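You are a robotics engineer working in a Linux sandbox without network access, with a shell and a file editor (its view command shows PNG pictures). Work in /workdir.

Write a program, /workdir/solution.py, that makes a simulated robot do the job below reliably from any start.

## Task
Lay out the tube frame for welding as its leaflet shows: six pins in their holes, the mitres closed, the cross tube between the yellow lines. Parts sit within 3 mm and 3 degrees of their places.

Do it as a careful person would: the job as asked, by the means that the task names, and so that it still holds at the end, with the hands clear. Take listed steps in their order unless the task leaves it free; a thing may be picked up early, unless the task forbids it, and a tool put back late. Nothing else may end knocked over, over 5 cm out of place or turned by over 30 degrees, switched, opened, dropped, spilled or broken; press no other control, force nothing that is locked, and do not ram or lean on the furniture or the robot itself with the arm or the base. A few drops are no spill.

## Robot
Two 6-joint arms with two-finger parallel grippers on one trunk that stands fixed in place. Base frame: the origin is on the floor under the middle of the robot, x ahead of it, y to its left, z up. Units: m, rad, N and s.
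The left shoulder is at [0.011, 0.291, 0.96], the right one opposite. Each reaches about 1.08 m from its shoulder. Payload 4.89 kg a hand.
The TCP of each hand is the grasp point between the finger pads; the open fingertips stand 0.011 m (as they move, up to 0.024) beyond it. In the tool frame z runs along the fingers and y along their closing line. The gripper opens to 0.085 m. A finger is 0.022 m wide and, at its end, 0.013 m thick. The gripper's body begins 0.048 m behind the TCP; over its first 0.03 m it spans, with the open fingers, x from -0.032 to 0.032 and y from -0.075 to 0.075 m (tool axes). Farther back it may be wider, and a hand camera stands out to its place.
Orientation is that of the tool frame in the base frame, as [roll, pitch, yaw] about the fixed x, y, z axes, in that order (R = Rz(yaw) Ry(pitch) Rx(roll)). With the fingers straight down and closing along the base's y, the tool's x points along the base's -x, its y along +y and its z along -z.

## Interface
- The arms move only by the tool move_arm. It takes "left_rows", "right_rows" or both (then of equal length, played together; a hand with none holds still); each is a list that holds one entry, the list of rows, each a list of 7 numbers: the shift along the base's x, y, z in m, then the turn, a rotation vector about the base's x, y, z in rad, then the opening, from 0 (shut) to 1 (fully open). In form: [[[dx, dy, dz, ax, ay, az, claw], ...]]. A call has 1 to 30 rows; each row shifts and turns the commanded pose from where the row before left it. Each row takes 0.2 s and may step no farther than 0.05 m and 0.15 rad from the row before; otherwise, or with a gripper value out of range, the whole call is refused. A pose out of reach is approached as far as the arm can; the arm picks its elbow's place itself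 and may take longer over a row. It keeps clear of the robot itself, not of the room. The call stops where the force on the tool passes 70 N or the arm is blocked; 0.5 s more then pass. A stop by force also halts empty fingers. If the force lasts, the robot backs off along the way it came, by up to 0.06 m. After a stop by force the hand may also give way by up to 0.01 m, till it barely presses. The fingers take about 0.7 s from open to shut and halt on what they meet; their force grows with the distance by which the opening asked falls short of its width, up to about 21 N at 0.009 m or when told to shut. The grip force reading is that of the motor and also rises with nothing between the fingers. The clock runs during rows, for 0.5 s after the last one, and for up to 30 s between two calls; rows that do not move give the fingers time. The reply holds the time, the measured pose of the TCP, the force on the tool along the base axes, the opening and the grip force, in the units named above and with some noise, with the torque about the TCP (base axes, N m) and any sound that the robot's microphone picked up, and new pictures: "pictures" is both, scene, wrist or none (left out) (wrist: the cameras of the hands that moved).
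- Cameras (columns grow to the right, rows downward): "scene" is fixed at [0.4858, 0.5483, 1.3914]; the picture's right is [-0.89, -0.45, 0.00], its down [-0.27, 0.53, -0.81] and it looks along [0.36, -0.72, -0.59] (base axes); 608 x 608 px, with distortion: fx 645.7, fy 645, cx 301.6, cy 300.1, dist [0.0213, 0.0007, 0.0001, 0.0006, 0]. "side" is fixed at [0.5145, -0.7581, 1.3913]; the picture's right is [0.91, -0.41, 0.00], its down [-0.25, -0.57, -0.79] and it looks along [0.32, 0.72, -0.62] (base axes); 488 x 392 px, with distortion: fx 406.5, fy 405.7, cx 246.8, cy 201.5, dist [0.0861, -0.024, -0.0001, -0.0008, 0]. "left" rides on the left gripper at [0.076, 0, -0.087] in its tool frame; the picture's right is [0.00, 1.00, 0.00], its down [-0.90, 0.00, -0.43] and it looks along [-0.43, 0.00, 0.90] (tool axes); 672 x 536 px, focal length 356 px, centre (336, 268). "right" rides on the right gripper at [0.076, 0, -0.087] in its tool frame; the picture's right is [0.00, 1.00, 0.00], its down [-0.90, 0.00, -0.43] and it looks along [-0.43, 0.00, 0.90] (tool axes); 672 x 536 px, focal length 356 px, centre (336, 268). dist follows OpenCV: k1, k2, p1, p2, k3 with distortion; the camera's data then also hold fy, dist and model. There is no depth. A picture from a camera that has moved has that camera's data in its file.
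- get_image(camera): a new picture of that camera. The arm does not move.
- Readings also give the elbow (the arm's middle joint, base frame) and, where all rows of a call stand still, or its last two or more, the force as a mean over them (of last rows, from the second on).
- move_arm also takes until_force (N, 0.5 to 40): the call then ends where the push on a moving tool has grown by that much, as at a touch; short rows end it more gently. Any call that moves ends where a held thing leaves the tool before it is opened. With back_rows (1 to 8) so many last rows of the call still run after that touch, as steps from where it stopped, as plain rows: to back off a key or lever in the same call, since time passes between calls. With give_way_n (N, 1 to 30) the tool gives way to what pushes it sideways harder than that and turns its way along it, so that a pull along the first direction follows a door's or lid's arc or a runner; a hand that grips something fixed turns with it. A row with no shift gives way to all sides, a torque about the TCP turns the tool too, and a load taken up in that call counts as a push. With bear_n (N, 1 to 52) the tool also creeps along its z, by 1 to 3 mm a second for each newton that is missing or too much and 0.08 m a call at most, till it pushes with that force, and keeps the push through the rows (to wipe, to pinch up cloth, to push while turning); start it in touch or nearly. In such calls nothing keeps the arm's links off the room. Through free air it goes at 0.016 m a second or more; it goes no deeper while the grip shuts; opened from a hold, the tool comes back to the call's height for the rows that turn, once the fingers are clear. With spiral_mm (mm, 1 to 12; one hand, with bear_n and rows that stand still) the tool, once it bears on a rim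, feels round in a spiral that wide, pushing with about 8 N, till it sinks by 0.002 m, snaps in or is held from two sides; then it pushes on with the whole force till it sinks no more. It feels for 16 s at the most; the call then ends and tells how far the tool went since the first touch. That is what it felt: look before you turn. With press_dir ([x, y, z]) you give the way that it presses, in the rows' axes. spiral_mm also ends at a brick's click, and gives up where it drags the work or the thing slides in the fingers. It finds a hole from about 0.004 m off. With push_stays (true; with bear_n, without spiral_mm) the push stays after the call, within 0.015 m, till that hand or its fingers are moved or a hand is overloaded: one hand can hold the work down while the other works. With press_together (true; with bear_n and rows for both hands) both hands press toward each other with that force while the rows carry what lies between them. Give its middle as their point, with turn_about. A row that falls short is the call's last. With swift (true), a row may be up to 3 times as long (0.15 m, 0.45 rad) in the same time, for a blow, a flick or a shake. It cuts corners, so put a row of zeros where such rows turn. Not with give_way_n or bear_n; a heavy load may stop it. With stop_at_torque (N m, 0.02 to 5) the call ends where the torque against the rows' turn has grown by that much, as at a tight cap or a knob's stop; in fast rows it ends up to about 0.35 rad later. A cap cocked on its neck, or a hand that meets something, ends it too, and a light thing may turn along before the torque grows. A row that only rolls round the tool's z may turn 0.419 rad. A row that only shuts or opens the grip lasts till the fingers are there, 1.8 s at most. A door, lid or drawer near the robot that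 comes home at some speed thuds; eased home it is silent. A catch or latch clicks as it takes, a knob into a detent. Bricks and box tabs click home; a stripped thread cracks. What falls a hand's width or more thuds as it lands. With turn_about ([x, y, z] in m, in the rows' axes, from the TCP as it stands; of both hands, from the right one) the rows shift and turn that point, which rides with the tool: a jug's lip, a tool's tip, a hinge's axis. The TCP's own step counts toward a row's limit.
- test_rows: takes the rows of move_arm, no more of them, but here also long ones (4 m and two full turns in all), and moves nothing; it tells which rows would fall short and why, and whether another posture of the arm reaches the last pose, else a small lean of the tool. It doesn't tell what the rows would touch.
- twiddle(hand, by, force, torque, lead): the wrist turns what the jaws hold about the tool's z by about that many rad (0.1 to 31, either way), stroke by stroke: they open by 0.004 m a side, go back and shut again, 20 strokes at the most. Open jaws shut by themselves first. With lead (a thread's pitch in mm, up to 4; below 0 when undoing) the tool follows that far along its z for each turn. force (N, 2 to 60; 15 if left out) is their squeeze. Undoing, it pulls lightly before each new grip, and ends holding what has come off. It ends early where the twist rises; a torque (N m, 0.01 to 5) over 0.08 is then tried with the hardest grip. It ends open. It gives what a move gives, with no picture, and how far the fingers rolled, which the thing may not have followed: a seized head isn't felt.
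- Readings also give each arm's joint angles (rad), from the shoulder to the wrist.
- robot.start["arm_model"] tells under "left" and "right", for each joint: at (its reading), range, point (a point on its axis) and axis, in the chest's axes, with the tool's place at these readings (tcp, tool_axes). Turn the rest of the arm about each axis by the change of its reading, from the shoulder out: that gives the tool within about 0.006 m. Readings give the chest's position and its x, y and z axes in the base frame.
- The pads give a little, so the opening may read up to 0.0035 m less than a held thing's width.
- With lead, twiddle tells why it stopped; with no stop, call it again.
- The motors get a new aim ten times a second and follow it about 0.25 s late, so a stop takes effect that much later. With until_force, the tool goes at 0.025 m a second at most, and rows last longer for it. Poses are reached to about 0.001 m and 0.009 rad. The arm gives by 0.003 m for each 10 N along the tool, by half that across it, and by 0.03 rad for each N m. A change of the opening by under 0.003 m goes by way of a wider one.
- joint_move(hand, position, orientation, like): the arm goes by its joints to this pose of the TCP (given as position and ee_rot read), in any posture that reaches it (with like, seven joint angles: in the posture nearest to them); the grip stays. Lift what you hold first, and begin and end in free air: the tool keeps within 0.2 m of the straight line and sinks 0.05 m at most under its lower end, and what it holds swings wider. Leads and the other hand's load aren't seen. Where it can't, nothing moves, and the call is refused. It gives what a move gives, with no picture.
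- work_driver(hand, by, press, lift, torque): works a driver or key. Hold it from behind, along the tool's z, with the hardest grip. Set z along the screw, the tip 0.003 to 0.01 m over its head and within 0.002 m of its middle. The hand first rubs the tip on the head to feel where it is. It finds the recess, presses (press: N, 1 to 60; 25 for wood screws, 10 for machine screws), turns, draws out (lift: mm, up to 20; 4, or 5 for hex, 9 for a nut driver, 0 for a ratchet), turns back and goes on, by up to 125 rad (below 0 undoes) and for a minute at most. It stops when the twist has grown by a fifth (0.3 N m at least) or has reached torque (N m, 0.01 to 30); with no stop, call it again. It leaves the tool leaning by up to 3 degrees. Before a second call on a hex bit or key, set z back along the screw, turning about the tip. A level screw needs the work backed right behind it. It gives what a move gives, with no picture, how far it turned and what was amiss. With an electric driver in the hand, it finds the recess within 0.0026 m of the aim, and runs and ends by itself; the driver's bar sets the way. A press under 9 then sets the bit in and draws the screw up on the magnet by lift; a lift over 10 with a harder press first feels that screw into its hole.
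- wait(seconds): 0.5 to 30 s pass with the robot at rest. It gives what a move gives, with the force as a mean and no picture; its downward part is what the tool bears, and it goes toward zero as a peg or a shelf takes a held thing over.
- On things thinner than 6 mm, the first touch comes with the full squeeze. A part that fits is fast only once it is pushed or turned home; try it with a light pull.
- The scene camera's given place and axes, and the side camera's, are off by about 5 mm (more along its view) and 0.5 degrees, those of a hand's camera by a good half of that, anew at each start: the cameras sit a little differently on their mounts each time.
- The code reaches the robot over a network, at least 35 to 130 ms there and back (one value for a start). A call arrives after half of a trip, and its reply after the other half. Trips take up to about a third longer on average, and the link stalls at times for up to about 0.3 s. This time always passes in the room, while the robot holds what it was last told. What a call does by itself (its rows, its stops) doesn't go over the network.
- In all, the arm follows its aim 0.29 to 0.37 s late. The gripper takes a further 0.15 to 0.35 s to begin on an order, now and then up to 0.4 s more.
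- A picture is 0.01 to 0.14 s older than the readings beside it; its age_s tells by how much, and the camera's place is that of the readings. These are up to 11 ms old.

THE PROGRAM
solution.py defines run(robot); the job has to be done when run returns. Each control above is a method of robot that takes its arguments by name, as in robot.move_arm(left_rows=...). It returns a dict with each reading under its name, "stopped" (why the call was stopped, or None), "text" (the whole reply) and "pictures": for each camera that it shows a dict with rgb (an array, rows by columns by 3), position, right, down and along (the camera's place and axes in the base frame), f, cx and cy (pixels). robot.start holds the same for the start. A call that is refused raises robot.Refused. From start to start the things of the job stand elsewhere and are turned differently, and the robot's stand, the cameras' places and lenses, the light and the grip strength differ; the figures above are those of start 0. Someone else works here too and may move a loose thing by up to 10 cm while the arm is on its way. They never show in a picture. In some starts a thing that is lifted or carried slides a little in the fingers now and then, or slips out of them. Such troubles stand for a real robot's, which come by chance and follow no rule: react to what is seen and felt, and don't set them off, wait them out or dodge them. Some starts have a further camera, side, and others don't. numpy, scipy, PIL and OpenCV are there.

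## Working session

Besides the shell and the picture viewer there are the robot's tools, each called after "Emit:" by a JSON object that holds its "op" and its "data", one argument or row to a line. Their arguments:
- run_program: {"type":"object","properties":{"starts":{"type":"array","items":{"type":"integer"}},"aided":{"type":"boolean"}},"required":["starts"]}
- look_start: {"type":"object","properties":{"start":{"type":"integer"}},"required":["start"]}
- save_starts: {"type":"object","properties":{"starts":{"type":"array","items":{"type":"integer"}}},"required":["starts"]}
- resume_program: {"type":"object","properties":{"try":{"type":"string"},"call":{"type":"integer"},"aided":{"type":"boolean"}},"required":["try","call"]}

Start 0 reads:
t: 0.0
left_position: [0.5532, 0.0895, 1.0616]
left_ee_rot: [3.142, 0.0, 3.141]
left_wrist_force: [0.1, 0.1, -0.2]
left_ft_torque: [0.03, 0.0, 0.0]
left_opening: 0.0853
left_finger_force: 0.1
left_joint angles: [0.363, 0.22, 0.0, 1.532, 1.752, 1.571, 0.363]
left_elbow: [0.1442, 0.3801, 1.3731]
right_position: [0.4902, -0.2717, 1.0927]
right_ee_rot: [3.141, 0.0, 3.141]
right_wrist_force: [0.7, 0.3, -0.1]
right_ft_torque: [-0.02, 0.01, -0.02]
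right_opening: 0.0851
right_finger_force: 0.0
right_joint angles: [0.033, -0.127, 0.0, 1.819, 1.691, 1.571, 0.033]
right_elbow: [0.0083, -0.4162, 1.382]
chest position: [0.0, -0.0001, 0.9599]
chest axes: [[1.0, 0.0, 0.0], [0.0, 1.0, 0.0], [0.0, 0.0, 1.0]]
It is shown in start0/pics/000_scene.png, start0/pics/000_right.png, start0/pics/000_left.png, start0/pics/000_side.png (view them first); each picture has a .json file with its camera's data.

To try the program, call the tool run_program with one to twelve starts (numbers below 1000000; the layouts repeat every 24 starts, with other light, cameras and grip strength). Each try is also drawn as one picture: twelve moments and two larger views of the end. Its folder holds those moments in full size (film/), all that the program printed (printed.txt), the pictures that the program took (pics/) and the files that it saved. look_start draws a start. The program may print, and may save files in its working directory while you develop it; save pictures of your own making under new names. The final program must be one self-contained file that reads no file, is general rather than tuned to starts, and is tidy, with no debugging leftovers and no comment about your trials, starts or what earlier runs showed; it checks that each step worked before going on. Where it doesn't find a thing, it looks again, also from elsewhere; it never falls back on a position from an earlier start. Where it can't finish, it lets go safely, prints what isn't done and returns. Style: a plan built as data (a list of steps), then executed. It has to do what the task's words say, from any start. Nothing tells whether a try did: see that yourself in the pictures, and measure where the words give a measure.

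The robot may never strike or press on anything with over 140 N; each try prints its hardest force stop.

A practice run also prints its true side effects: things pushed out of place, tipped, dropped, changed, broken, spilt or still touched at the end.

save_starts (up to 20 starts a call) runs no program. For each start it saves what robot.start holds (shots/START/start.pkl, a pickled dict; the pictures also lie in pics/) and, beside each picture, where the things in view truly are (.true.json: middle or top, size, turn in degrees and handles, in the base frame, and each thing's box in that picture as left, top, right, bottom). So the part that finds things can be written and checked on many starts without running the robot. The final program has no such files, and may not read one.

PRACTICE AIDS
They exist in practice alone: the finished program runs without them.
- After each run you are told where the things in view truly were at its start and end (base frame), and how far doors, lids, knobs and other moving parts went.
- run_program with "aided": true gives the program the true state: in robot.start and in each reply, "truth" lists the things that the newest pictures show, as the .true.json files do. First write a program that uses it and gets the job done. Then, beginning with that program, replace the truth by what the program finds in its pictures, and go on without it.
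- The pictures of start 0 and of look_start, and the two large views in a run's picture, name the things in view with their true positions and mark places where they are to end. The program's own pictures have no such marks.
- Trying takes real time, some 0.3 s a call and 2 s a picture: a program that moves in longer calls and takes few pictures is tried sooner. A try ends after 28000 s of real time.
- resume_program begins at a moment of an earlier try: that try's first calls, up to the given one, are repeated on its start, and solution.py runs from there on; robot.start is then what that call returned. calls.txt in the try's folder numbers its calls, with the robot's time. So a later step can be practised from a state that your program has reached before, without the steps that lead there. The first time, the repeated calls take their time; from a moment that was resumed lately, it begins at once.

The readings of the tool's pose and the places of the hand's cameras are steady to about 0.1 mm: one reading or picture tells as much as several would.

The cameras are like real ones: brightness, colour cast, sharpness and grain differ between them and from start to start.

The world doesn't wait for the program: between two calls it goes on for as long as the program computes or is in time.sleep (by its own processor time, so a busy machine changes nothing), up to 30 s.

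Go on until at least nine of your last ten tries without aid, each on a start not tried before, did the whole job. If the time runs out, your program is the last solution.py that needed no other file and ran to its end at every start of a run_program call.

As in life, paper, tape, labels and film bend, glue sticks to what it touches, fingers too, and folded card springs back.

```bash
cd /workdir; ls -laR . | head -50; cat start0/pics/*.json; nproc; free -g; python3 -c "import cv2, scipy, numpy, sys; print(cv2.__version__, scipy.__version__, numpy.__version__, sys.version)"
```

```text
.:
total 16
drwxr-xr-x  4 agent agent 4096 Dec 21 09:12 .
drwxr-xr-x 22 root  root  4096 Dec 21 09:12 ..
drwxr-xr-x  2 agent agent 4096 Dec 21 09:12 pics
drwxr-xr-x  3 agent agent 4096 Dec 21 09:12 start0

./pics:
total 8
drwxr-xr-x 2 agent agent 4096 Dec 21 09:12 .
drwxr-xr-x 4 agent agent 4096 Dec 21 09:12 ..

./start0:
total 12
drwxr-xr-x 3 agent agent 4096 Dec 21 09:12 .
drwxr-xr-x 4 agent agent 4096 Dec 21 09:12 ..
drwxr-xr-x 2 agent agent 4096 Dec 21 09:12 pics

./start0/pics:
total 1548
drwxr-xr-x 2 agent agent   4096 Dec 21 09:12 .
drwxr-xr-x 3 agent agent   4096 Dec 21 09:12 ..
-rw-r--r-- 1 agent agent    195 Jan  1  1970 000_left.json
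-rw-r--r-- 1 agent agent 410665 Jan  1  1970 000_left.png
-rw-r--r-- 1 agent agent    195 Jan  1  1970 000_right.json
-rw-r--r-- 1 agent agent 409613 Jan  1  1970 000_right.png
-rw-r--r-- 1 agent agent    275 Jan  1  1970 000_scene.json
-rw-r--r-- 1 agent agent 470455 Jan  1  1970 000_scene.png
-rw-r--r-- 1 agent agent    275 Jan  1  1970 000_side.json
-rw-r--r-- 1 agent agent 260387 Jan  1  1970 000_side.png
{"position": [0.477, 0.0898, 1.1488], "right": [0.0011, 1.0, 0.0003], "down": [0.9026, -0.0011, 0.4305], "along": [0.4305, -0.0002, -0.9026], "f": 355.6, "cx": 336.0, "cy": 268.0, "age_s": 0.043}{"position": [0.4134, -0.2711, 1.1797], "right": [0.0014, 1.0, 0.001], "down": [0.9024, -0.0017, 0.4308], "along": [0.4308, 0.0002, -0.9024], "f": 355.6, "cx": 336.0, "cy": 268.0, "age_s": 0.041}{"position": [0.4858, 0.5483, 1.3914], "right": [-0.8919, -0.4523, 0.0], "down": [-0.2672, 0.5269, -0.8069], "along": [0.365, -0.7196, -0.5907], "f": 645.7, "cx": 301.6, "cy": 300.1, "fy": 645.0, "dist": [0.0213, 0.0007, 0.0001, 0.0006, 0], "model": "radial", "age_s": 0.024}{"position": [0.5145, -0.7581, 1.3913], "right": [0.9136, -0.4067, 0.0], "down": [-0.252, -0.566, -0.785], "along": [0.3192, 0.7171, -0.6195], "f": 406.5, "cx": 246.8, "cy": 201.5, "fy": 405.7, "dist": [0.0861, -0.024, -0.0001, -0.0008, 0], "model": "radial", "age_s": 0.029}2
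               total        used        free      shared  buff/cache   available
Mem:               3           0           3           0           0           3
Swap:              0           0           0
4.12.0 1.16.1 2.3.5 3.13.15 (main, Aug  5 2026, 12:25:43) [GCC 15.3.0]
```

View /workdir/start0/pics/000_scene.png

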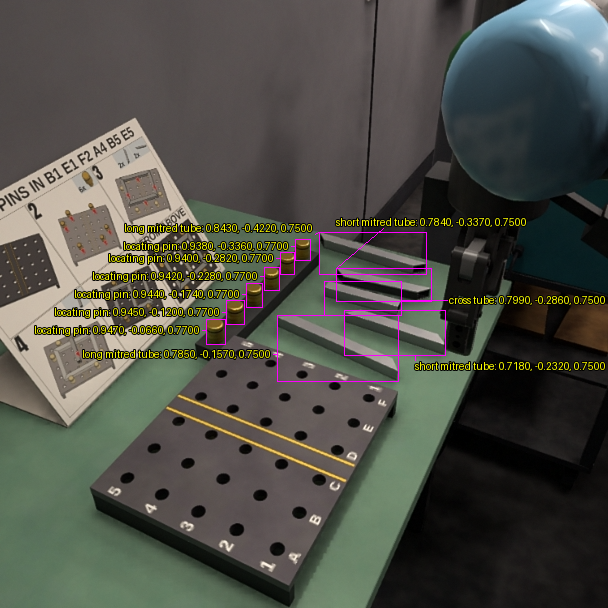

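View /workdir/start0/pics/000_right.png

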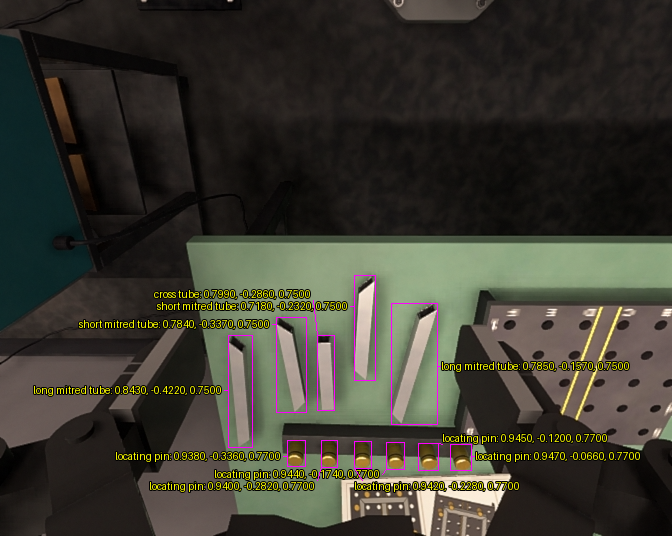

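View /workdir/start0/pics/000_left.png

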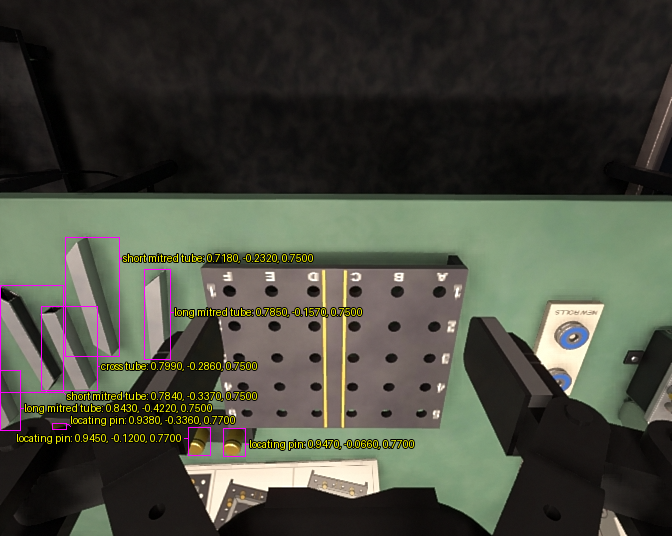

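View /workdir/start0/pics/000_side.png

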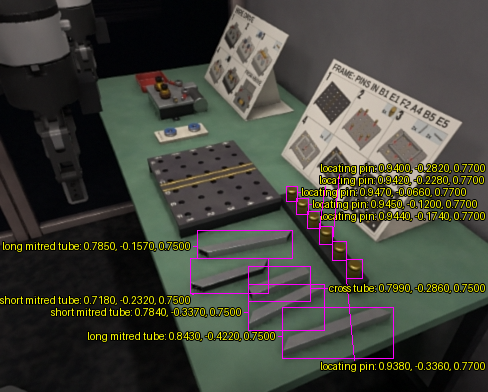

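Emit:
{"op": "save_starts", "data": {
  "starts": [0,1,2,3,4,5,6,7,8,9,10,11,12,13,14,15,16,17,18,19]
}}

```text
shots/0: start.pkl, pics/000_scene.true.json, pics/000_right.true.json, pics/000_left.true.json, pics/000_side.true.json
shots/1: start.pkl, pics/000_scene.true.json, pics/000_right.true.json, pics/000_left.true.json, pics/000_side.true.json
shots/2: start.pkl, pics/000_scene.true.json, pics/000_right.true.json, pics/000_left.true.json, pics/000_side.true.json
shots/3: start.pkl, pics/000_scene.true.json, pics/000_right.true.json, pics/000_left.true.json, pics/000_side.true.json
shots/4: start.pkl, pics/000_scene.true.json, pics/000_right.true.json, pics/000_left.true.json, pics/000_side.true.json
shots/5: start.pkl, pics/000_scene.true.json, pics/000_right.true.json, pics/000_left.true.json, pics/000_side.true.json
shots/6: start.pkl, pics/000_scene.true.json, pics/000_right.true.json, pics/000_left.true.json, pics/000_side.true.json
shots/7: start.pkl, pics/000_scene.true.json, pics/000_right.true.json, pics/000_left.true.json, pics/000_side.true.json
shots/8: start.pkl, pics/000_scene.true.json, pics/000_right.true.json, pics/000_left.true.json, pics/000_side.true.json
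shots/9: start.pkl, pics/000_scene.true.json, pics/000_right.true.json, pics/000_left.true.json, pics/000_side.true.json
shots/10: start.pkl, pics/000_scene.true.json, pics/000_right.true.json, pics/000_left.true.json, pics/000_side.true.json
shots/11: start.pkl, pics/000_scene.true.json, pics/000_right.true.json, pics/000_left.true.json, pics/000_side.true.json
shots/12: start.pkl, pics/000_scene.true.json, pics/000_right.true.json, pics/000_left.true.json, pics/000_side.true.json
shots/13: start.pkl, pics/000_scene.true.json, pics/000_right.true.json, pics/000_left.true.json, pics/000_side.true.json
shots/14: start.pkl, pics/000_scene.true.json, pics/000_right.true.json, pics/000_left.true.json, pics/000_side.true.json
shots/15: start.pkl, pics/000_scene.true.json, pics/000_right.true.json, pics/000_left.true.json, pics/000_side.true.json
shots/16: start.pkl, pics/000_scene.true.json, pics/000_right.true.json, pics/000_left.true.json, pics/000_side.true.json
shots/17: start.pkl, pics/000_scene.true.json, pics/000_right.true.json, pics/000_left.true.json, pics/000_side.true.json
shots/18: start.pkl, pics/000_scene.true.json, pics/000_right.true.json, pics/000_left.true.json, pics/000_side.true.json
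shots/19: start.pkl, pics/000_scene.true.json, pics/000_right.true.json, pics/000_left.true.json, pics/000_side.true.json
```

Emit:
{"op": "look_start", "data": {
  "start": 1
}}

```text
t: 0.0
left_position: [0.558, 0.0526, 1.035]
left_ee_rot: [-3.142, 0.0, 3.142]
left_wrist_force: [0.7, -0.8, 0.4]
left_ft_torque: [0.03, -0.03, 0.03]
left_opening: 0.0849
left_finger_force: 0.2
left_joint angles: [0.417, 0.293, 0.0, 1.51, 1.803, 1.571, 0.417]
left_elbow: [0.1682, 0.3647, 1.3653]
right_position: [0.4802, -0.4248, 1.049]
right_ee_rot: [-3.141, 0.0, 3.141]
right_wrist_force: [0.1, 0.2, -0.2]
right_ft_torque: [0.0, 0.01, -0.06]
right_opening: 0.0849
right_finger_force: 0.0
right_joint angles: [-0.337, -0.199, 0.0, 1.99, 1.791, 1.571, -0.337]
right_elbow: [-0.0152, -0.3853, 1.375]
chest position: [-0.0, 0.0, 0.9602]
chest axes: [[1.0, 0.0, 0.0], [0.0, 1.0, 0.0], [0.0, 0.0, 1.0]]
pictures: runs/002_start1/pics/000_scene.png, runs/002_start1/pics/000_right.png, runs/002_start1/pics/000_left.png, runs/002_start1/pics/000_side.png
```

Emit:
{"op": "save_starts", "data": {
  "starts": [20,21,22,23,24,25,26,27,28,29,30,31,32,33,34,35,36,37,38,39]
}}

```text
shots/20: start.pkl, pics/000_scene.true.json, pics/000_right.true.json, pics/000_left.true.json, pics/000_side.true.json
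shots/21: start.pkl, pics/000_scene.true.json, pics/000_right.true.json, pics/000_left.true.json, pics/000_side.true.json
shots/22: start.pkl, pics/000_scene.true.json, pics/000_right.true.json, pics/000_left.true.json, pics/000_side.true.json
shots/23: start.pkl, pics/000_scene.true.json, pics/000_right.true.json, pics/000_left.true.json, pics/000_side.true.json
shots/24: start.pkl, pics/000_scene.true.json, pics/000_right.true.json, pics/000_left.true.json, pics/000_side.true.json
shots/25: start.pkl, pics/000_scene.true.json, pics/000_right.true.json, pics/000_left.true.json, pics/000_side.true.json
shots/26: start.pkl, pics/000_scene.true.json, pics/000_right.true.json, pics/000_left.true.json, pics/000_side.true.json
shots/27: start.pkl, pics/000_scene.true.json, pics/000_right.true.json, pics/000_left.true.json, pics/000_side.true.json
shots/28: start.pkl, pics/000_scene.true.json, pics/000_right.true.json, pics/000_left.true.json, pics/000_side.true.json
shots/29: start.pkl, pics/000_scene.true.json, pics/000_right.true.json, pics/000_left.true.json, pics/000_side.true.json
shots/30: start.pkl, pics/000_scene.true.json, pics/000_right.true.json, pics/000_left.true.json, pics/000_side.true.json
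shots/31: start.pkl, pics/000_scene.true.json, pics/000_right.true.json, pics/000_left.true.json, pics/000_side.true.json
shots/32: start.pkl, pics/000_scene.true.json, pics/000_right.true.json, pics/000_left.true.json, pics/000_side.true.json
shots/33: start.pkl, pics/000_scene.true.json, pics/000_right.true.json, pics/000_left.true.json, pics/000_side.true.json
shots/34: start.pkl, pics/000_scene.true.json, pics/000_right.true.json, pics/000_left.true.json, pics/000_side.true.json
shots/35: start.pkl, pics/000_scene.true.json, pics/000_right.true.json, pics/000_left.true.json, pics/000_side.true.json
shots/36: start.pkl, pics/000_scene.true.json, pics/000_right.true.json, pics/000_left.true.json, pics/000_side.true.json
shots/37: start.pkl, pics/000_scene.true.json, pics/000_right.true.json, pics/000_left.true.json, pics/000_side.true.json
shots/38: start.pkl, pics/000_scene.true.json, pics/000_right.true.json, pics/000_left.true.json, pics/000_side.true.json
shots/39: start.pkl, pics/000_scene.true.json, pics/000_right.true.json, pics/000_left.true.json, pics/000_side.true.json
```

```bash
cd /workdir; cat shots/0/pics/000_scene.true.json; echo; python3 -c "
import pickle
s=pickle.load(open('shots/0/start.pkl','rb'))
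for k,v in s.items():
    if k=='pictures':
        for n,p in v.items(): print(n,{a:(b if a!='rgb' else b.shape) for a,b in p.items()})
    else: print(k,repr(v))
"
```

```text
{"time_s": 0.0, "things": [{"name": "locating pin", "centre": [0.947, -0.066, 0.77], "size": [0.026, 0.026, 0.052], "yaw": -92.0, "tilt": 0, "foot_top_z": [0.744, 0.796], "box": [206, 319, 225, 344]}, {"name": "locating pin", "centre": [0.945, -0.12, 0.77], "size": [0.026, 0.026, 0.052], "yaw": -92.0, "tilt": 0, "foot_top_z": [0.744, 0.796], "box": [226, 300, 244, 324]}, {"name": "locating pin", "centre": [0.944, -0.174, 0.77], "size": [0.026, 0.026, 0.052], "yaw": -92.0, "tilt": 0, "foot_top_z": [0.744, 0.796], "box": [246, 283, 262, 307]}, {"name": "locating pin", "centre": [0.942, -0.228, 0.77], "size": [0.026, 0.026, 0.052], "yaw": -92.0, "tilt": 0, "foot_top_z": [0.744, 0.796], "box": [264, 267, 279, 290]}, {"name": "locating pin", "centre": [0.94, -0.282, 0.77], "size": [0.026, 0.026, 0.052], "yaw": -92.0, "tilt": 0, "foot_top_z": [0.744, 0.796], "box": [280, 252, 294, 274]}, {"name": "locating pin", "centre": [0.938, -0.336, 0.77], "size": [0.026, 0.026, 0.052], "yaw": -92.0, "tilt": 0, "foot_top_z": [0.744, 0.796], "box": [295, 239, 310, 260]}, {"name": "long mitred tube", "centre": [0.785, -0.157, 0.75], "size": [0.221, 0.02, 0.02], "yaw": 172.0, "tilt": 0, "foot_top_z": [0.74, 0.76], "box": [277, 315, 398, 381]}, {"name": "short mitred tube", "centre": [0.718, -0.232, 0.75], "size": [0.171, 0.02, 0.02], "yaw": 178.0, "tilt": 0, "foot_top_z": [0.74, 0.76], "box": [344, 310, 445, 355]}, {"name": "short mitred tube", "centre": [0.784, -0.337, 0.75], "size": [0.171, 0.02, 0.02], "yaw": 6.0, "tilt": 0, "foot_top_z": [0.74, 0.76], "box": [336, 268, 431, 301]}, {"name": "long mitred tube", "centre":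 [0.843, -0.422, 0.75], "size": [0.221, 0.02, 0.02], "yaw": -3.0, "tilt": 0, "foot_top_z": [0.74, 0.76], "box": [319, 232, 426, 274]}, {"name": "cross tube", "centre": [0.799, -0.286, 0.75], "size": [0.131, 0.02, 0.02], "yaw": 2.0, "tilt": 0, "foot_top_z": [0.74, 0.76], "box": [324, 281, 401, 315]}]}
stopped None
text 't: 0.0\nleft_position: [0.5532, 0.0895, 1.0616]\nleft_ee_rot: [3.142, 0.0, 3.141]\nleft_wrist_force: [0.1, 0.1, -0.2]\nleft_ft_torque: [0.03, 0.0, 0.0]\nleft_opening: 0.0853\nleft_finger_force: 0.1\nleft_joint angles: [0.363, 0.22, 0.0, 1.532, 1.752, 1.571, 0.363]\nleft_elbow: [0.1442, 0.3801, 1.3731]\nright_position: [0.4902, -0.2717, 1.0927]\nright_ee_rot: [3.141, 0.0, 3.141]\nright_wrist_force: [0.7, 0.3, -0.1]\nright_ft_torque: [-0.02, 0.01, -0.02]\nright_opening: 0.0851\nright_finger_force: 0.0\nright_joint angles: [0.033, -0.127, 0.0, 1.819, 1.691, 1.571, 0.033]\nright_elbow: [0.0083, -0.4162, 1.382]\nchest position: [0.0, -0.0001, 0.9599]\nchest axes: [[1.0, 0.0, 0.0], [0.0, 1.0, 0.0], [0.0, 0.0, 1.0]]'
t 0.0
left_position [0.5532, 0.0895, 1.0616]
left_ee_rot [3.142, 0.0, 3.141]
left_wrist_force [0.1, 0.1, -0.2]
left_ft_torque [0.03, 0.0, 0.0]
left_opening 0.0853
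left_finger_force 0.1
left_joint angles [0.363, 0.22, 0.0, 1.532, 1.752, 1.571, 0.363]
left_elbow [0.1442, 0.3801, 1.3731]
right_position [0.4902, -0.2717, 1.0927]
right_ee_rot [3.141, 0.0, 3.141]
right_wrist_force [0.7, 0.3, -0.1]
right_ft_torque [-0.02, 0.01, -0.02]
right_opening 0.0851
right_finger_force 0.0
right_joint angles [0.033, -0.127, 0.0, 1.819, 1.691, 1.571, 0.033]
right_elbow [0.0083, -0.4162, 1.382]
chest position [0.0, -0.0001, 0.9599]
chest axes [[1.0, 0.0, 0.0], [0.0, 1.0, 0.0], [0.0, 0.0, 1.0]]
scene {'position': array([0.4858, 0.5483, 1.3914]), 'right': array([-0.8919, -0.4523,  0.    ]), 'down': array([-0.2672,  0.5269, -0.8069]), 'along': array([ 0.365 , -0.7196, -0.5907]), 'f': 645.7, 'cx': 301.6, 'cy': 300.1, 'fy': 645.0, 'dist': array([0.0213, 0.0007, 0.0001, 0.0006, 0.    ]), 'model': 'radial', 'age_s': 0.024, 'rgb': (608, 608, 3)}
right {'position': array([ 0.4134, -0.2711,  1.1797]), 'right': array([0.0014, 1.    , 0.001 ]), 'down': array([ 0.9024, -0.0017,  0.4308]), 'along': array([ 4.308e-01,  2.000e-04, -9.024e-01]), 'f': 355.6, 'cx': 336.0, 'cy': 268.0, 'age_s': 0.041, 'rgb': (536, 672, 3)}
left {'position': array([0.477 , 0.0898, 1.1488]), 'right': array([1.1e-03, 1.0e+00, 3.0e-04]), 'down': array([ 0.9026, -0.0011,  0.4305]), 'along': array([ 4.305e-01, -2.000e-04, -9.026e-01]), 'f': 355.6, 'cx': 336.0, 'cy': 268.0, 'age_s': 0.043, 'rgb': (536, 672, 3)}
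side {'position': array([ 0.5145, -0.7581,  1.3913]), 'right': array([ 0.9136, -0.4067,  0.    ]), 'down': array([-0.252, -0.566, -0.785]), 'along': array([ 0.3192,  0.7171, -0.6195]), 'f': 406.5, 'cx': 246.8, 'cy': 201.5, 'fy': 405.7, 'dist': array([ 0.0861, -0.024 , -0.0001, -0.0008,  0.    ]), 'model': 'radial', 'age_s': 0.029, 'rgb': (392, 488, 3)}
arm_model {'left': {'at': [0.36285, 0.22061, 0.0, 1.53257, 1.75318, 1.57062, 0.36285], 'range': [[-2.96706, 2.96706], [-1.65806, 1.95477], [0.0, 0.0], [0.03491, 2.86234], [-1.15192, 4.76475], [-2.96706, 2.96706], [-3.05433, 3.05433]], 'point': [[0.06, 0.42, 0.0], [0.011, 0.291, 0.0], [0.011, 0.291, 0.0], [0.1445, 0.3804, 0.4147], [0.5049, 0.2436, 0.3436], [0.4598, 0.1249, 0.3436], [0.5532, 0.0894, 0.2436]], 'axis': [[0.0, 0.0, -1.0], [0.3549, 0.9349, 0.0], [0.0, 0.0, 0.0], [0.3549, 0.9349, 0.0], [-0.3549, -0.9349, 0.0], [0.9349, -0.3549, -0.0001], [0.0002, 0.0002, 1.0]], 'slides': [False, False, False, False, False, False, False], 'tcp': [0.5532, 0.0893, 0.1015], 'tool_axes': [[-1.0, 0.0, 0.0002], [0.0, 1.0, -0.0002], [-0.0002, -0.0002, -1.0]]}, 'right': {'at': [0.03316, -0.12793, 0.0, 1.81916, 1.6914, 1.57027, 0.03334], 'range': [[-2.96706, 2.96706], [-1.65806, 1.95477], [0.0, 0.0], [0.03491, 2.86234], [-1.15192, 4.76475], [-2.96706, 2.96706], [-3.05433, 3.05433]], 'point': [[0.06, -0.42, 0.0], [0.0554, -0.2821, 0.0], [0.0554, -0.2821, 0.0], [0.0056, -0.4148, 0.4215], [0.3945, -0.4019, 0.3745], [0.3903, -0.275, 0.3745], [0.4903, -0.2716, 0.2745]], 'axis': [[0.0, 0.0, 1.0], [-0.0332, 0.9994, 0.0], [0.0, 0.0, 0.0], [-0.0332, 0.9994, 0.0], [0.0332, -0.9994, 0.0], [-0.9994, -0.0332, -0.0003], [0.0002, 0.0005, -1.0]], 'slides': [False, False, False, False, False, False, False], 'tcp': [0.4903, -0.2715, 0.1324], 'tool_axes': [[-1.0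, 0.0001, -0.0002], [0.0001, 1.0, 0.0005], [0.0002, 0.0005, -1.0]]}}
```

```bash
cd /workdir; mkdir -p dev; cat > dev/mont.py <<'E'
import pickle, cv2, numpy as np, sys
cam=sys.argv[1]; a=int(sys.argv[2]); b=int(sys.argv[3]); cols=int(sys.argv[4]); out=sys.argv[5]
ims=[]
for i in range(a,b):
    s=pickle.load(open(f'shots/{i}/start.pkl','rb'))
    im=s['pictures'][cam]['rgb'][:,:,::-1].copy()
    cv2.putText(im,str(i),(10,30),0,1,(0,255,255),2)
    ims.append(im)
h=max(i.shape[0] for i in ims); w=max(i.shape[1] for i in ims)
rows=(len(ims)+cols-1)//cols
M=np.zeros((rows*h,cols*w,3),np.uint8)
for k,im in enumerate(ims):
    M[k//cols*h:k//cols*h+im.shape[0],k%cols*w:k%cols*w+im.shape[1]]=im
cv2.imwrite(out,M)
E
python3 dev/mont.py scene 0 9 3 dev/m0.png; python3 dev/mont.py scene 9 18 3 dev/m1.png; python3 dev/mont.py scene 18 27 3 dev/m2.png
python3 - <<'E'
import json,pickle,numpy as np
for i in range(28):
    th={}
    s=pickle.load(open(f'shots/{i}/start.pkl','rb'))
    for c in s['pictures']:
        for t in json.load(open(f'shots/{i}/pics/000_{c}.true.json'))['things']:
            th[(t['name'],tuple(t['centre']))]=t
    print(i, s['left_position'], s['right_position'], s['pictures']['scene']['position'], s['pictures']['scene']['rgb'].shape, s['pictures']['left']['rgb'].shape, s['pictures']['left']['f'])
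    pins=[t for t in th.values() if t['name']=='locating pin']
    print('   pins',len(pins),pins[0]['centre'],pins[-1]['centre'],pins[0]['size'],pins[0]['foot_top_z'])
    for t in th.values():
        if t['name']!='locating pin': print('   ',t['name'],t['centre'],t['size'],t['yaw'])
E
```

```text
0 [0.5532, 0.0895, 1.0616] [0.4902, -0.2717, 1.0927] [0.4858 0.5483 1.3914] (608, 608, 3) (536, 672, 3) 355.6
   pins 6 [0.947, -0.066, 0.77] [0.938, -0.336, 0.77] [0.026, 0.026, 0.052] [0.744, 0.796]
    long mitred tube [0.785, -0.157, 0.75] [0.221, 0.02, 0.02] 172.0
    short mitred tube [0.718, -0.232, 0.75] [0.171, 0.02, 0.02] 178.0
    short mitred tube [0.784, -0.337, 0.75] [0.171, 0.02, 0.02] 6.0
    long mitred tube [0.843, -0.422, 0.75] [0.221, 0.02, 0.02] -3.0
    cross tube [0.799, -0.286, 0.75] [0.131, 0.02, 0.02] 2.0
1 [0.558, 0.0526, 1.035] [0.4802, -0.4248, 1.049] [ 0.5212 -0.8683  1.4221] (608, 608, 3) (536, 672, 3) 355.6
   pins 6 [0.916, -0.255, 0.77] [0.931, -0.524, 0.77] [0.026, 0.026, 0.052] [0.744, 0.796]
    long mitred tube [0.726, -0.223, 0.75] [0.221, 0.02, 0.02] -175.0
    short mitred tube [0.708, -0.299, 0.75] [0.171, 0.02, 0.02] 168.0
    short mitred tube [0.745, -0.422, 0.75] [0.171, 0.02, 0.02] -3.0
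    long mitred tube [0.756, -0.516, 0.75] [0.221, 0.02, 0.02] -167.0
    cross tube [0.77, -0.372, 0.75] [0.131, 0.02, 0.02] -1.0
    new roll [0.766, 0.305, 0.758] [0.04, 0.04, 0.012] -90.0
2 [0.5455, 0.1284, 1.0933] [0.492, -0.3564, 1.0405] [0.5627 0.4821 1.5283] (608, 608, 3) (536, 672, 3) 355.6
   pins 6 [0.904, -0.154, 0.77] [0.941, -0.422, 0.77] [0.026, 0.026, 0.052] [0.744, 0.796]
    long mitred tube [0.752, -0.149, 0.75] [0.221, 0.02, 0.02] 168.0
    short mitred tube [0.718, -0.215, 0.75] [0.171, 0.02, 0.02] -180.0
    short mitred tube [0.714, -0.34, 0.75] [0.171, 0.02, 0.02] -3.0
    long mitred tube [0.736, -0.41, 0.75] [0.221, 0.02, 0.02] 13.0
    cross tube [0.736, -0.283, 0.75] [0.131, 0.02, 0.02] -12.0
3 [0.6266, 0.119, 1.047] [0.4963, -0.3281, 1.0894] [ 0.5886 -0.7717  1.3978] (608, 608, 3) (536, 672, 3) 355.6
   pins 6 [0.953, -0.119, 0.77] [0.959, -0.389, 0.77] [0.026, 0.026, 0.052] [0.744, 0.796]
    long mitred tube [0.729, -0.123, 0.75] [0.221, 0.02, 0.02] -176.0
    short mitred tube [0.763, -0.203, 0.75] [0.171, 0.02, 0.02] -178.0
    short mitred tube [0.745, -0.333, 0.75] [0.171, 0.02, 0.02] 2.0
    long mitred tube [0.778, -0.379, 0.75] [0.221, 0.02, 0.02] -4.0
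    cross tube [0.813, -0.27, 0.75] [0.131, 0.02, 0.02] 169.0
    new roll [0.766, 0.405, 0.758] [0.04, 0.04, 0.012] -90.0
4 [0.6011, 0.1436, 1.0761] [0.5677, -0.3779, 1.051] [0.567  0.6252 1.4105] (608, 608, 3) (536, 672, 3) 355.6
   pins 6 [0.938, -0.154, 0.77] [0.96, -0.423, 0.77] [0.026, 0.026, 0.052] [0.744, 0.796]
    long mitred tube [0.716, -0.145, 0.75] [0.221, 0.02, 0.02] -174.0
    short mitred tube [0.715, -0.204, 0.75] [0.171, 0.02, 0.02] 172.0
    short mitred tube [0.81, -0.358, 0.75] [0.171, 0.02, 0.02] 22.0
    long mitred tube [0.73, -0.437, 0.75] [0.221, 0.02, 0.02] 1.0
    cross tube [0.679, -0.268, 0.75] [0.131, 0.02, 0.02] 4.0
    new roll [0.766, 0.405, 0.758] [0.04, 0.04, 0.012] -90.0
5 [0.5442, 0.1344, 1.0835] [0.5393, -0.321, 0.9932] [ 0.4196 -0.5239  1.5774] (608, 608, 3) (536, 672, 3) 355.6
   pins 6 [0.958, -0.104, 0.77] [0.946, -0.374, 0.77] [0.026, 0.026, 0.052] [0.744, 0.796]
    long mitred tube [0.751, -0.151, 0.75] [0.221, 0.02, 0.02] -173.0
    short mitred tube [0.78, -0.215, 0.75] [0.171, 0.02, 0.02] 179.0
    short mitred tube [0.799, -0.316, 0.75] [0.171, 0.02, 0.02] 4.0
    long mitred tube [0.72, -0.399, 0.75] [0.221, 0.02, 0.02] 8.0
    cross tube [0.752, -0.272, 0.75] [0.131, 0.02, 0.02] -1.0
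6 [0.5561, 0.0698, 1.0393] [0.5394, -0.3396, 1.0878] [ 0.6063 -0.7617  1.4023] (608, 608, 3) (536, 672, 3) 355.6
   pins 6 [0.973, -0.079, 0.77] [0.92, -0.344, 0.77] [0.026, 0.026, 0.052] [0.744, 0.796]
    long mitred tube [0.757, -0.129, 0.75] [0.221, 0.02, 0.02] -174.0
    short mitred tube [0.739, -0.192, 0.75] [0.171, 0.02, 0.02] 172.0
    short mitred tube [0.764, -0.326, 0.75] [0.171, 0.02, 0.02] -1.0
    long mitred tube [0.72, -0.372, 0.75] [0.221, 0.02, 0.02] -2.0
    cross tube [0.781, -0.251, 0.75] [0.131, 0.02, 0.02] 8.0
7 [0.5593, 0.0354, 1.0932] [0.5357, -0.4793, 1.0884] [0.4715 0.8402 1.6212] (608, 608, 3) (536, 672, 3) 355.6
   pins 6 [0.94, -0.175, 0.77] [0.929, -0.445, 0.77] [0.026, 0.026, 0.052] [0.744, 0.796]
    long mitred tube [0.748, -0.169, 0.75] [0.221, 0.02, 0.02] 168.0
    short mitred tube [0.775, -0.242, 0.75] [0.171, 0.02, 0.02] 178.0
    short mitred tube [0.724, -0.363, 0.75] [0.171, 0.02, 0.02] 3.0
    long mitred tube [0.773, -0.433, 0.75] [0.221, 0.02, 0.02] -6.0
    cross tube [0.76, -0.299, 0.75] [0.131, 0.02, 0.02] -13.0
8 [0.55, 0.108, 0.9981] [0.6479, -0.4623, 1.025] [ 0.5859 -0.8304  1.8898] (608, 608, 3) (536, 672, 3) 355.6
   pins 6 [0.97, -0.141, 0.77] [0.932, -0.408, 0.77] [0.026, 0.026, 0.052] [0.744, 0.796]
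    long mitred tube [0.77, -0.167, 0.75] [0.221, 0.02, 0.02] -178.0
    short mitred tube [0.774, -0.12, 0.75] [0.171, 0.02, 0.02] 175.0
    short mitred tube [0.786, -0.346, 0.75] [0.171, 0.02, 0.02] 168.0
    long mitred tube [0.72, -0.427, 0.75] [0.221, 0.02, 0.02] 6.0
    cross tube [0.786, -0.238, 0.75] [0.131, 0.02, 0.02] 20.0
    new roll [0.766, 0.405, 0.758] [0.04, 0.04, 0.012] -90.0
    black pin block [0.951, -0.274, 0.753] [0.32, 0.044, 0.026] -98.0
9 [0.5471, 0.1223, 1.0977] [0.6032, -0.3643, 1.0633] [0.6424 0.4512 1.5946] (608, 608, 3) (536, 672, 3) 355.6
   pins 6 [0.96, -0.117, 0.77] [0.906, -0.381, 0.77] [0.026, 0.026, 0.052] [0.744, 0.796]
    long mitred tube [0.72, -0.101, 0.75] [0.221, 0.02, 0.02] -178.0
    short mitred tube [0.711, -0.194, 0.75] [0.171, 0.02, 0.02] 160.0
    short mitred tube [0.774, -0.325, 0.75] [0.171, 0.02, 0.02] -12.0
    long mitred tube [0.735, -0.399, 0.75] [0.221, 0.02, 0.02] -10.0
    cross tube [0.768, -0.26, 0.75] [0.131, 0.02, 0.02] -2.0
10 [0.546, 0.1267, 1.0238] [0.5335, -0.4513, 1.0965] [0.6656 0.4569 1.6131] (608, 608, 3) (536, 672, 3) 355.6
   pins 6 [0.939, -0.156, 0.77] [0.951, -0.426, 0.77] [0.026, 0.026, 0.052] [0.744, 0.796]
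    long mitred tube [0.74, -0.171, 0.75] [0.221, 0.02, 0.02] -178.0
    short mitred tube [0.753, -0.223, 0.75] [0.171, 0.02, 0.02] -179.0
    short mitred tube [0.732, -0.336, 0.75] [0.171, 0.02, 0.02] -1.0
    long mitred tube [0.767, -0.4, 0.75] [0.221, 0.02, 0.02] 10.0
    cross tube [0.794, -0.289, 0.75] [0.131, 0.02, 0.02] 9.0
    new roll [0.766, 0.405, 0.758] [0.04, 0.04, 0.012] -90.0
11 [0.6471, 0.0722, 1.006] [0.5624, -0.5075, 1.0125] [1.0417 0.3347 1.5714] (608, 608, 3) (536, 672, 3) 355.6
   pins 6 [0.934, -0.205, 0.77] [0.905, -0.473, 0.77] [0.026, 0.026, 0.052] [0.744, 0.796]
    long mitred tube [0.748, -0.189, 0.75] [0.221, 0.02, 0.02] 173.0
    short mitred tube [0.752, -0.263, 0.75] [0.171, 0.02, 0.02] -167.0
    short mitred tube [0.716, -0.378, 0.75] [0.171, 0.02, 0.02] -3.0
    long mitred tube [0.733, -0.453, 0.75] [0.221, 0.02, 0.02] 12.0
    cross tube [0.759, -0.319, 0.75] [0.131, 0.02, 0.02] 1.0
    new roll [0.766, 0.355, 0.758] [0.04, 0.04, 0.012] -90.0
    roll board [0.801, 0.355, 0.75] [0.07, 0.16, 0.02] -90.0
    new roll [0.846, 0.355, 0.758] [0.04, 0.04, 0.012] -90.0
12 [0.551, 0.1034, 1.0308] [0.445, -0.3979, 1.0955] [ 0.5094 -0.7406  1.5874] (608, 608, 3) (536, 672, 3) 355.6
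   pins 6 [0.971, -0.104, 0.77] [0.919, -0.369, 0.77] [0.026, 0.026, 0.052] [0.744, 0.796]
    long mitred tube [0.723, -0.256, 0.75] [0.221, 0.02, 0.02] 173.0
    short mitred tube [0.747, -0.325, 0.75] [0.171, 0.02, 0.02] -173.0
    short mitred tube [0.786, -0.44, 0.75] [0.171, 0.02, 0.02] 1.0
    long mitred tube [0.792, -0.51, 0.75] [0.221, 0.02, 0.02] -14.0
    cross tube [0.716, -0.392, 0.75] [0.131, 0.02, 0.02] 5.0
    new roll [0.766, 0.305, 0.758] [0.04, 0.04, 0.012] -90.0
    roll board [0.801, 0.305, 0.75] [0.07, 0.16, 0.02] -90.0
    new roll [0.846, 0.305, 0.758] [0.04, 0.04, 0.012] -90.0
13 [0.5497, 0.1098, 1.084] [0.5626, -0.3639, 1.0123] [ 0.6075 -0.657   1.5347] (608, 608, 3) (536, 672, 3) 355.6
   pins 6 [0.936, -0.125, 0.77] [0.943, -0.395, 0.77] [0.026, 0.026, 0.052] [0.744, 0.796]
    long mitred tube [0.746, -0.125, 0.75] [0.221, 0.02, 0.02] -170.0
    short mitred tube [0.772, -0.197, 0.75] [0.171, 0.02, 0.02] -176.0
    short mitred tube [0.751, -0.323, 0.75] [0.171, 0.02, 0.02] -9.0
    long mitred tube [0.778, -0.386, 0.75] [0.221, 0.02, 0.02] -5.0
    cross tube [0.735, -0.266, 0.75] [0.131, 0.02, 0.02] -5.0
14 [0.5545, 0.0802, 1.0022] [0.4943, -0.4039, 1.084] [ 0.5366 -0.7019  1.532 ] (608, 608, 3) (536, 672, 3) 355.6
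   pins 6 [0.954, -0.113, 0.77] [0.923, -0.381, 0.77] [0.026, 0.026, 0.052] [0.744, 0.796]
    long mitred tube [0.727, -0.138, 0.75] [0.221, 0.02, 0.02] 7.0
    short mitred tube [0.691, -0.214, 0.75] [0.171, 0.02, 0.02] -174.0
    short mitred tube [0.708, -0.326, 0.75] [0.171, 0.02, 0.02] 9.0
    long mitred tube [0.733, -0.428, 0.75] [0.221, 0.02, 0.02] 5.0
    cross tube [0.785, -0.265, 0.75] [0.131, 0.02, 0.02] 6.0
15 [0.6545, 0.0734, 1.0002] [0.5865, -0.4629, 1.0795] [0.6473 0.5561 1.5596] (608, 608, 3) (536, 672, 3) 355.6
   pins 6 [0.974, -0.13, 0.77] [0.928, -0.396, 0.77] [0.026, 0.026, 0.052] [0.744, 0.796]
    long mitred tube [0.724, -0.12, 0.75] [0.221, 0.02, 0.02] -174.0
    short mitred tube [0.762, -0.208, 0.75] [0.171, 0.02, 0.02] -14.0
    short mitred tube [0.715, -0.333, 0.75] [0.171, 0.02, 0.02] -1.0
    long mitred tube [0.747, -0.388, 0.75] [0.221, 0.02, 0.02] -2.0
    cross tube [0.808, -0.285, 0.75] [0.131, 0.02, 0.02] 4.0
    new roll [0.766, 0.405, 0.758] [0.04, 0.04, 0.012] -90.0
    roll board [0.801, 0.405, 0.75] [0.07, 0.16, 0.02] -90.0
16 [0.6415, 0.0815, 0.9996] [0.5492, -0.4632, 1.0635] [ 0.9455 -0.7046  1.5447] (608, 608, 3) (536, 672, 3) 355.6
   pins 6 [0.924, -0.131, 0.77] [0.942, -0.4, 0.77] [0.026, 0.026, 0.052] [0.744, 0.796]
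    long mitred tube [0.717, -0.142, 0.75] [0.221, 0.02, 0.02] -166.0
    short mitred tube [0.755, -0.22, 0.75] [0.171, 0.02, 0.02] 178.0
    short mitred tube [0.762, -0.315, 0.75] [0.171, 0.02, 0.02] 0.0
    long mitred tube [0.759, -0.393, 0.75] [0.221, 0.02, 0.02] 14.0
    cross tube [0.74, -0.261, 0.75] [0.131, 0.02, 0.02] 1.0
    new roll [0.766, 0.405, 0.758] [0.04, 0.04, 0.012] -90.0
    roll board [0.801, 0.405, 0.75] [0.07, 0.16, 0.02] -90.0
17 [0.6011, 0.1486, 1.0339] [0.6617, -0.3857, 1.0364] [ 0.6431 -0.8083  1.3422] (608, 608, 3) (536, 672, 3) 355.6
   pins 6 [0.925, -0.133, 0.77] [0.976, -0.398, 0.77] [0.026, 0.026, 0.052] [0.744, 0.796]
    long mitred tube [0.747, -0.139, 0.75] [0.221, 0.02, 0.02] 169.0
    short mitred tube [0.768, -0.203, 0.75] [0.171, 0.02, 0.02] 178.0
    short mitred tube [0.757, -0.319, 0.75] [0.171, 0.02, 0.02] 2.0
    long mitred tube [0.771, -0.371, 0.75] [0.221, 0.02, 0.02] 2.0
    cross tube [0.755, -0.252, 0.75] [0.131, 0.02, 0.02] 175.0
    new roll [0.766, 0.405, 0.758] [0.04, 0.04, 0.012] -90.0
    black pin block [0.95, -0.265, 0.753] [0.32, 0.044, 0.026] -79.0
    roll board [0.801, 0.405, 0.75] [0.07, 0.16, 0.02] -90.0
    new roll [0.846, 0.405, 0.758] [0.04, 0.04, 0.012] -90.0
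18 [0.5537, 0.0863, 1.0512] [0.5133, -0.3636, 0.9917] [0.676  0.6346 1.3609] (608, 608, 3) (536, 672, 3) 355.6
   pins 6 [0.97, -0.114, 0.77] [0.938, -0.382, 0.77] [0.026, 0.026, 0.052] [0.744, 0.796]
    long mitred tube [0.749, -0.174, 0.75] [0.221, 0.02, 0.02] -180.0
    short mitred tube [0.801, -0.223, 0.75] [0.171, 0.02, 0.02] -179.0
    short mitred tube [0.795, -0.357, 0.75] [0.171, 0.02, 0.02] -2.0
    long mitred tube [0.729, -0.429, 0.75] [0.221, 0.02, 0.02] 2.0
    cross tube [0.751, -0.289, 0.75] [0.131, 0.02, 0.02] 14.0
19 [0.5576, 0.0579, 1.0409] [0.4797, -0.3512, 1.0241] [0.4323 0.5603 1.36  ] (608, 608, 3) (536, 672, 3) 355.6
   pins 6 [0.927, -0.122, 0.77] [0.982, -0.386, 0.77] [0.026, 0.026, 0.052] [0.744, 0.796]
    long mitred tube [0.752, -0.163, 0.75] [0.221, 0.02, 0.02] -175.0
    short mitred tube [0.787, -0.219, 0.75] [0.171, 0.02, 0.02] 173.0
    short mitred tube [0.767, -0.332, 0.75] [0.171, 0.02, 0.02] -1.0
    long mitred tube [0.727, -0.414, 0.75] [0.221, 0.02, 0.02] -11.0
    cross tube [0.761, -0.284, 0.75] [0.131, 0.02, 0.02] 13.0
20 [0.5586, 0.0439, 1.0625] [0.5662, -0.4216, 1.0555] [ 0.544  -0.7512  1.436 ] (608, 608, 3) (536, 672, 3) 355.6
   pins 6 [0.974, -0.155, 0.77] [0.947, -0.424, 0.77] [0.026, 0.026, 0.052] [0.744, 0.796]
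    long mitred tube [0.789, -0.135, 0.75] [0.221, 0.02, 0.02] 169.0
    short mitred tube [0.755, -0.193, 0.75] [0.171, 0.02, 0.02] 179.0
    short mitred tube [0.796, -0.315, 0.75] [0.171, 0.02, 0.02] -7.0
    long mitred tube [0.752, -0.393, 0.75] [0.221, 0.02, 0.02] -9.0
    cross tube [0.788, -0.258, 0.75] [0.131, 0.02, 0.02] 11.0
21 [0.5589, 0.0426, 1.091] [0.6243, -0.416, 1.0366] [0.3907 0.7629 1.7578] (608, 608, 3) (536, 672, 3) 355.6
   pins 6 [0.967, -0.134, 0.77] [0.947, -0.404, 0.77] [0.026, 0.026, 0.052] [0.744, 0.796]
    long mitred tube [0.734, -0.118, 0.75] [0.221, 0.02, 0.02] 178.0
    short mitred tube [0.824, -0.209, 0.75] [0.171, 0.02, 0.02] 160.0
    short mitred tube [0.692, -0.361, 0.75] [0.171, 0.02, 0.02] 4.0
    long mitred tube [0.723, -0.419, 0.75] [0.221, 0.02, 0.02] 4.0
    cross tube [0.732, -0.3, 0.75] [0.131, 0.02, 0.02] -17.0
22 [0.5595, 0.0333, 1.0228] [0.5205, -0.4038, 1.0331] [ 0.5988 -0.6736  1.5905] (608, 608, 3) (536, 672, 3) 355.6
   pins 6 [0.921, -0.181, 0.77] [0.972, -0.446, 0.77] [0.026, 0.026, 0.052] [0.744, 0.796]
    long mitred tube [0.745, -0.183, 0.75] [0.221, 0.02, 0.02] 162.0
    short mitred tube [0.794, -0.276, 0.75] [0.171, 0.02, 0.02] 175.0
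    short mitred tube [0.728, -0.403, 0.75] [0.171, 0.02, 0.02] 8.0
    long mitred tube [0.728, -0.476, 0.75] [0.221, 0.02, 0.02] 5.0
    cross tube [0.769, -0.332, 0.75] [0.131, 0.02, 0.02] -12.0
23 [0.5535, 0.0883, 1.0569] [0.5351, -0.5296, 1.069] [0.5404 0.3848 1.5603] (608, 608, 3) (536, 672, 3) 355.6
   pins 6 [0.92, -0.217, 0.77] [0.93, -0.486, 0.77] [0.026, 0.026, 0.052] [0.744, 0.796]
    long mitred tube [0.731, -0.237, 0.75] [0.221, 0.02, 0.02] 179.0
    short mitred tube [0.766, -0.306, 0.75] [0.171, 0.02, 0.02] 165.0
    short mitred tube [0.756, -0.418, 0.75] [0.171, 0.02, 0.02] 7.0
    long mitred tube [0.712, -0.494, 0.75] [0.221, 0.02, 0.02] -1.0
    cross tube [0.751, -0.37, 0.75] [0.131, 0.02, 0.02] 0.0
    new roll [0.766, 0.305, 0.758] [0.04, 0.04, 0.012] -90.0
24 [0.5499, 0.1082, 1.0692] [0.545, -0.3401, 1.0179] [ 0.5799 -0.6256  1.5445] (608, 608, 3) (536, 672, 3) 355.6
   pins 6 [0.947, -0.066, 0.77] [0.938, -0.336, 0.77] [0.026, 0.026, 0.052] [0.744, 0.796]
    long mitred tube [0.785, -0.157, 0.75] [0.221, 0.02, 0.02] 172.0
    short mitred tube [0.718, -0.232, 0.75] [0.171, 0.02, 0.02] 178.0
    short mitred tube [0.784, -0.337, 0.75] [0.171, 0.02, 0.02] 6.0
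    long mitred tube [0.843, -0.422, 0.75] [0.221, 0.02, 0.02] -3.0
    cross tube [0.799, -0.286, 0.75] [0.131, 0.02, 0.02] 2.0
25 [0.5605, -0.0052, 1.0444] [0.5325, -0.4255, 1.0693] [0.6482 0.5094 1.3919] (608, 608, 3) (536, 672, 3) 355.6
   pins 6 [0.916, -0.255, 0.77] [0.931, -0.524, 0.77] [0.026, 0.026, 0.052] [0.744, 0.796]
    long mitred tube [0.726, -0.223, 0.75] [0.221, 0.02, 0.02] -175.0
    short mitred tube [0.708, -0.299, 0.75] [0.171, 0.02, 0.02] 168.0
    short mitred tube [0.745, -0.422, 0.75] [0.171, 0.02, 0.02] -3.0
    long mitred tube [0.756, -0.516, 0.75] [0.221, 0.02, 0.02] -167.0
    cross tube [0.77, -0.372, 0.75] [0.131, 0.02, 0.02] -1.0
26 [0.5548, 0.0797, 1.0558] [0.5672, -0.3573, 1.038] [0.5169 0.5038 1.4895] (608, 608, 3) (536, 672, 3) 355.6
   pins 6 [0.904, -0.154, 0.77] [0.941, -0.422, 0.77] [0.026, 0.026, 0.052] [0.744, 0.796]
    long mitred tube [0.752, -0.149, 0.75] [0.221, 0.02, 0.02] 168.0
    short mitred tube [0.718, -0.215, 0.75] [0.171, 0.02, 0.02] -180.0
    short mitred tube [0.714, -0.34, 0.75] [0.171, 0.02, 0.02] -3.0
    long mitred tube [0.736, -0.41, 0.75] [0.221, 0.02, 0.02] 13.0
    cross tube [0.736, -0.283, 0.75] [0.131, 0.02, 0.02] -12.0
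27 [0.5513, 0.1024, 1.0254] [0.5567, -0.4561, 1.062] [0.5541 0.8736 1.6341] (608, 608, 3) (536, 672, 3) 355.6
   pins 6 [0.953, -0.119, 0.77] [0.959, -0.389, 0.77] [0.026, 0.026, 0.052] [0.744, 0.796]
    long mitred tube [0.729, -0.123, 0.75] [0.221, 0.02, 0.02] -176.0
    short mitred tube [0.763, -0.203, 0.75] [0.171, 0.02, 0.02] -178.0
    short mitred tube [0.745, -0.333, 0.75] [0.171, 0.02, 0.02] 2.0
    long mitred tube [0.778, -0.379, 0.75] [0.221, 0.02, 0.02] -4.0
    cross tube [0.813, -0.27, 0.75] [0.131, 0.02, 0.02] 169.0
```

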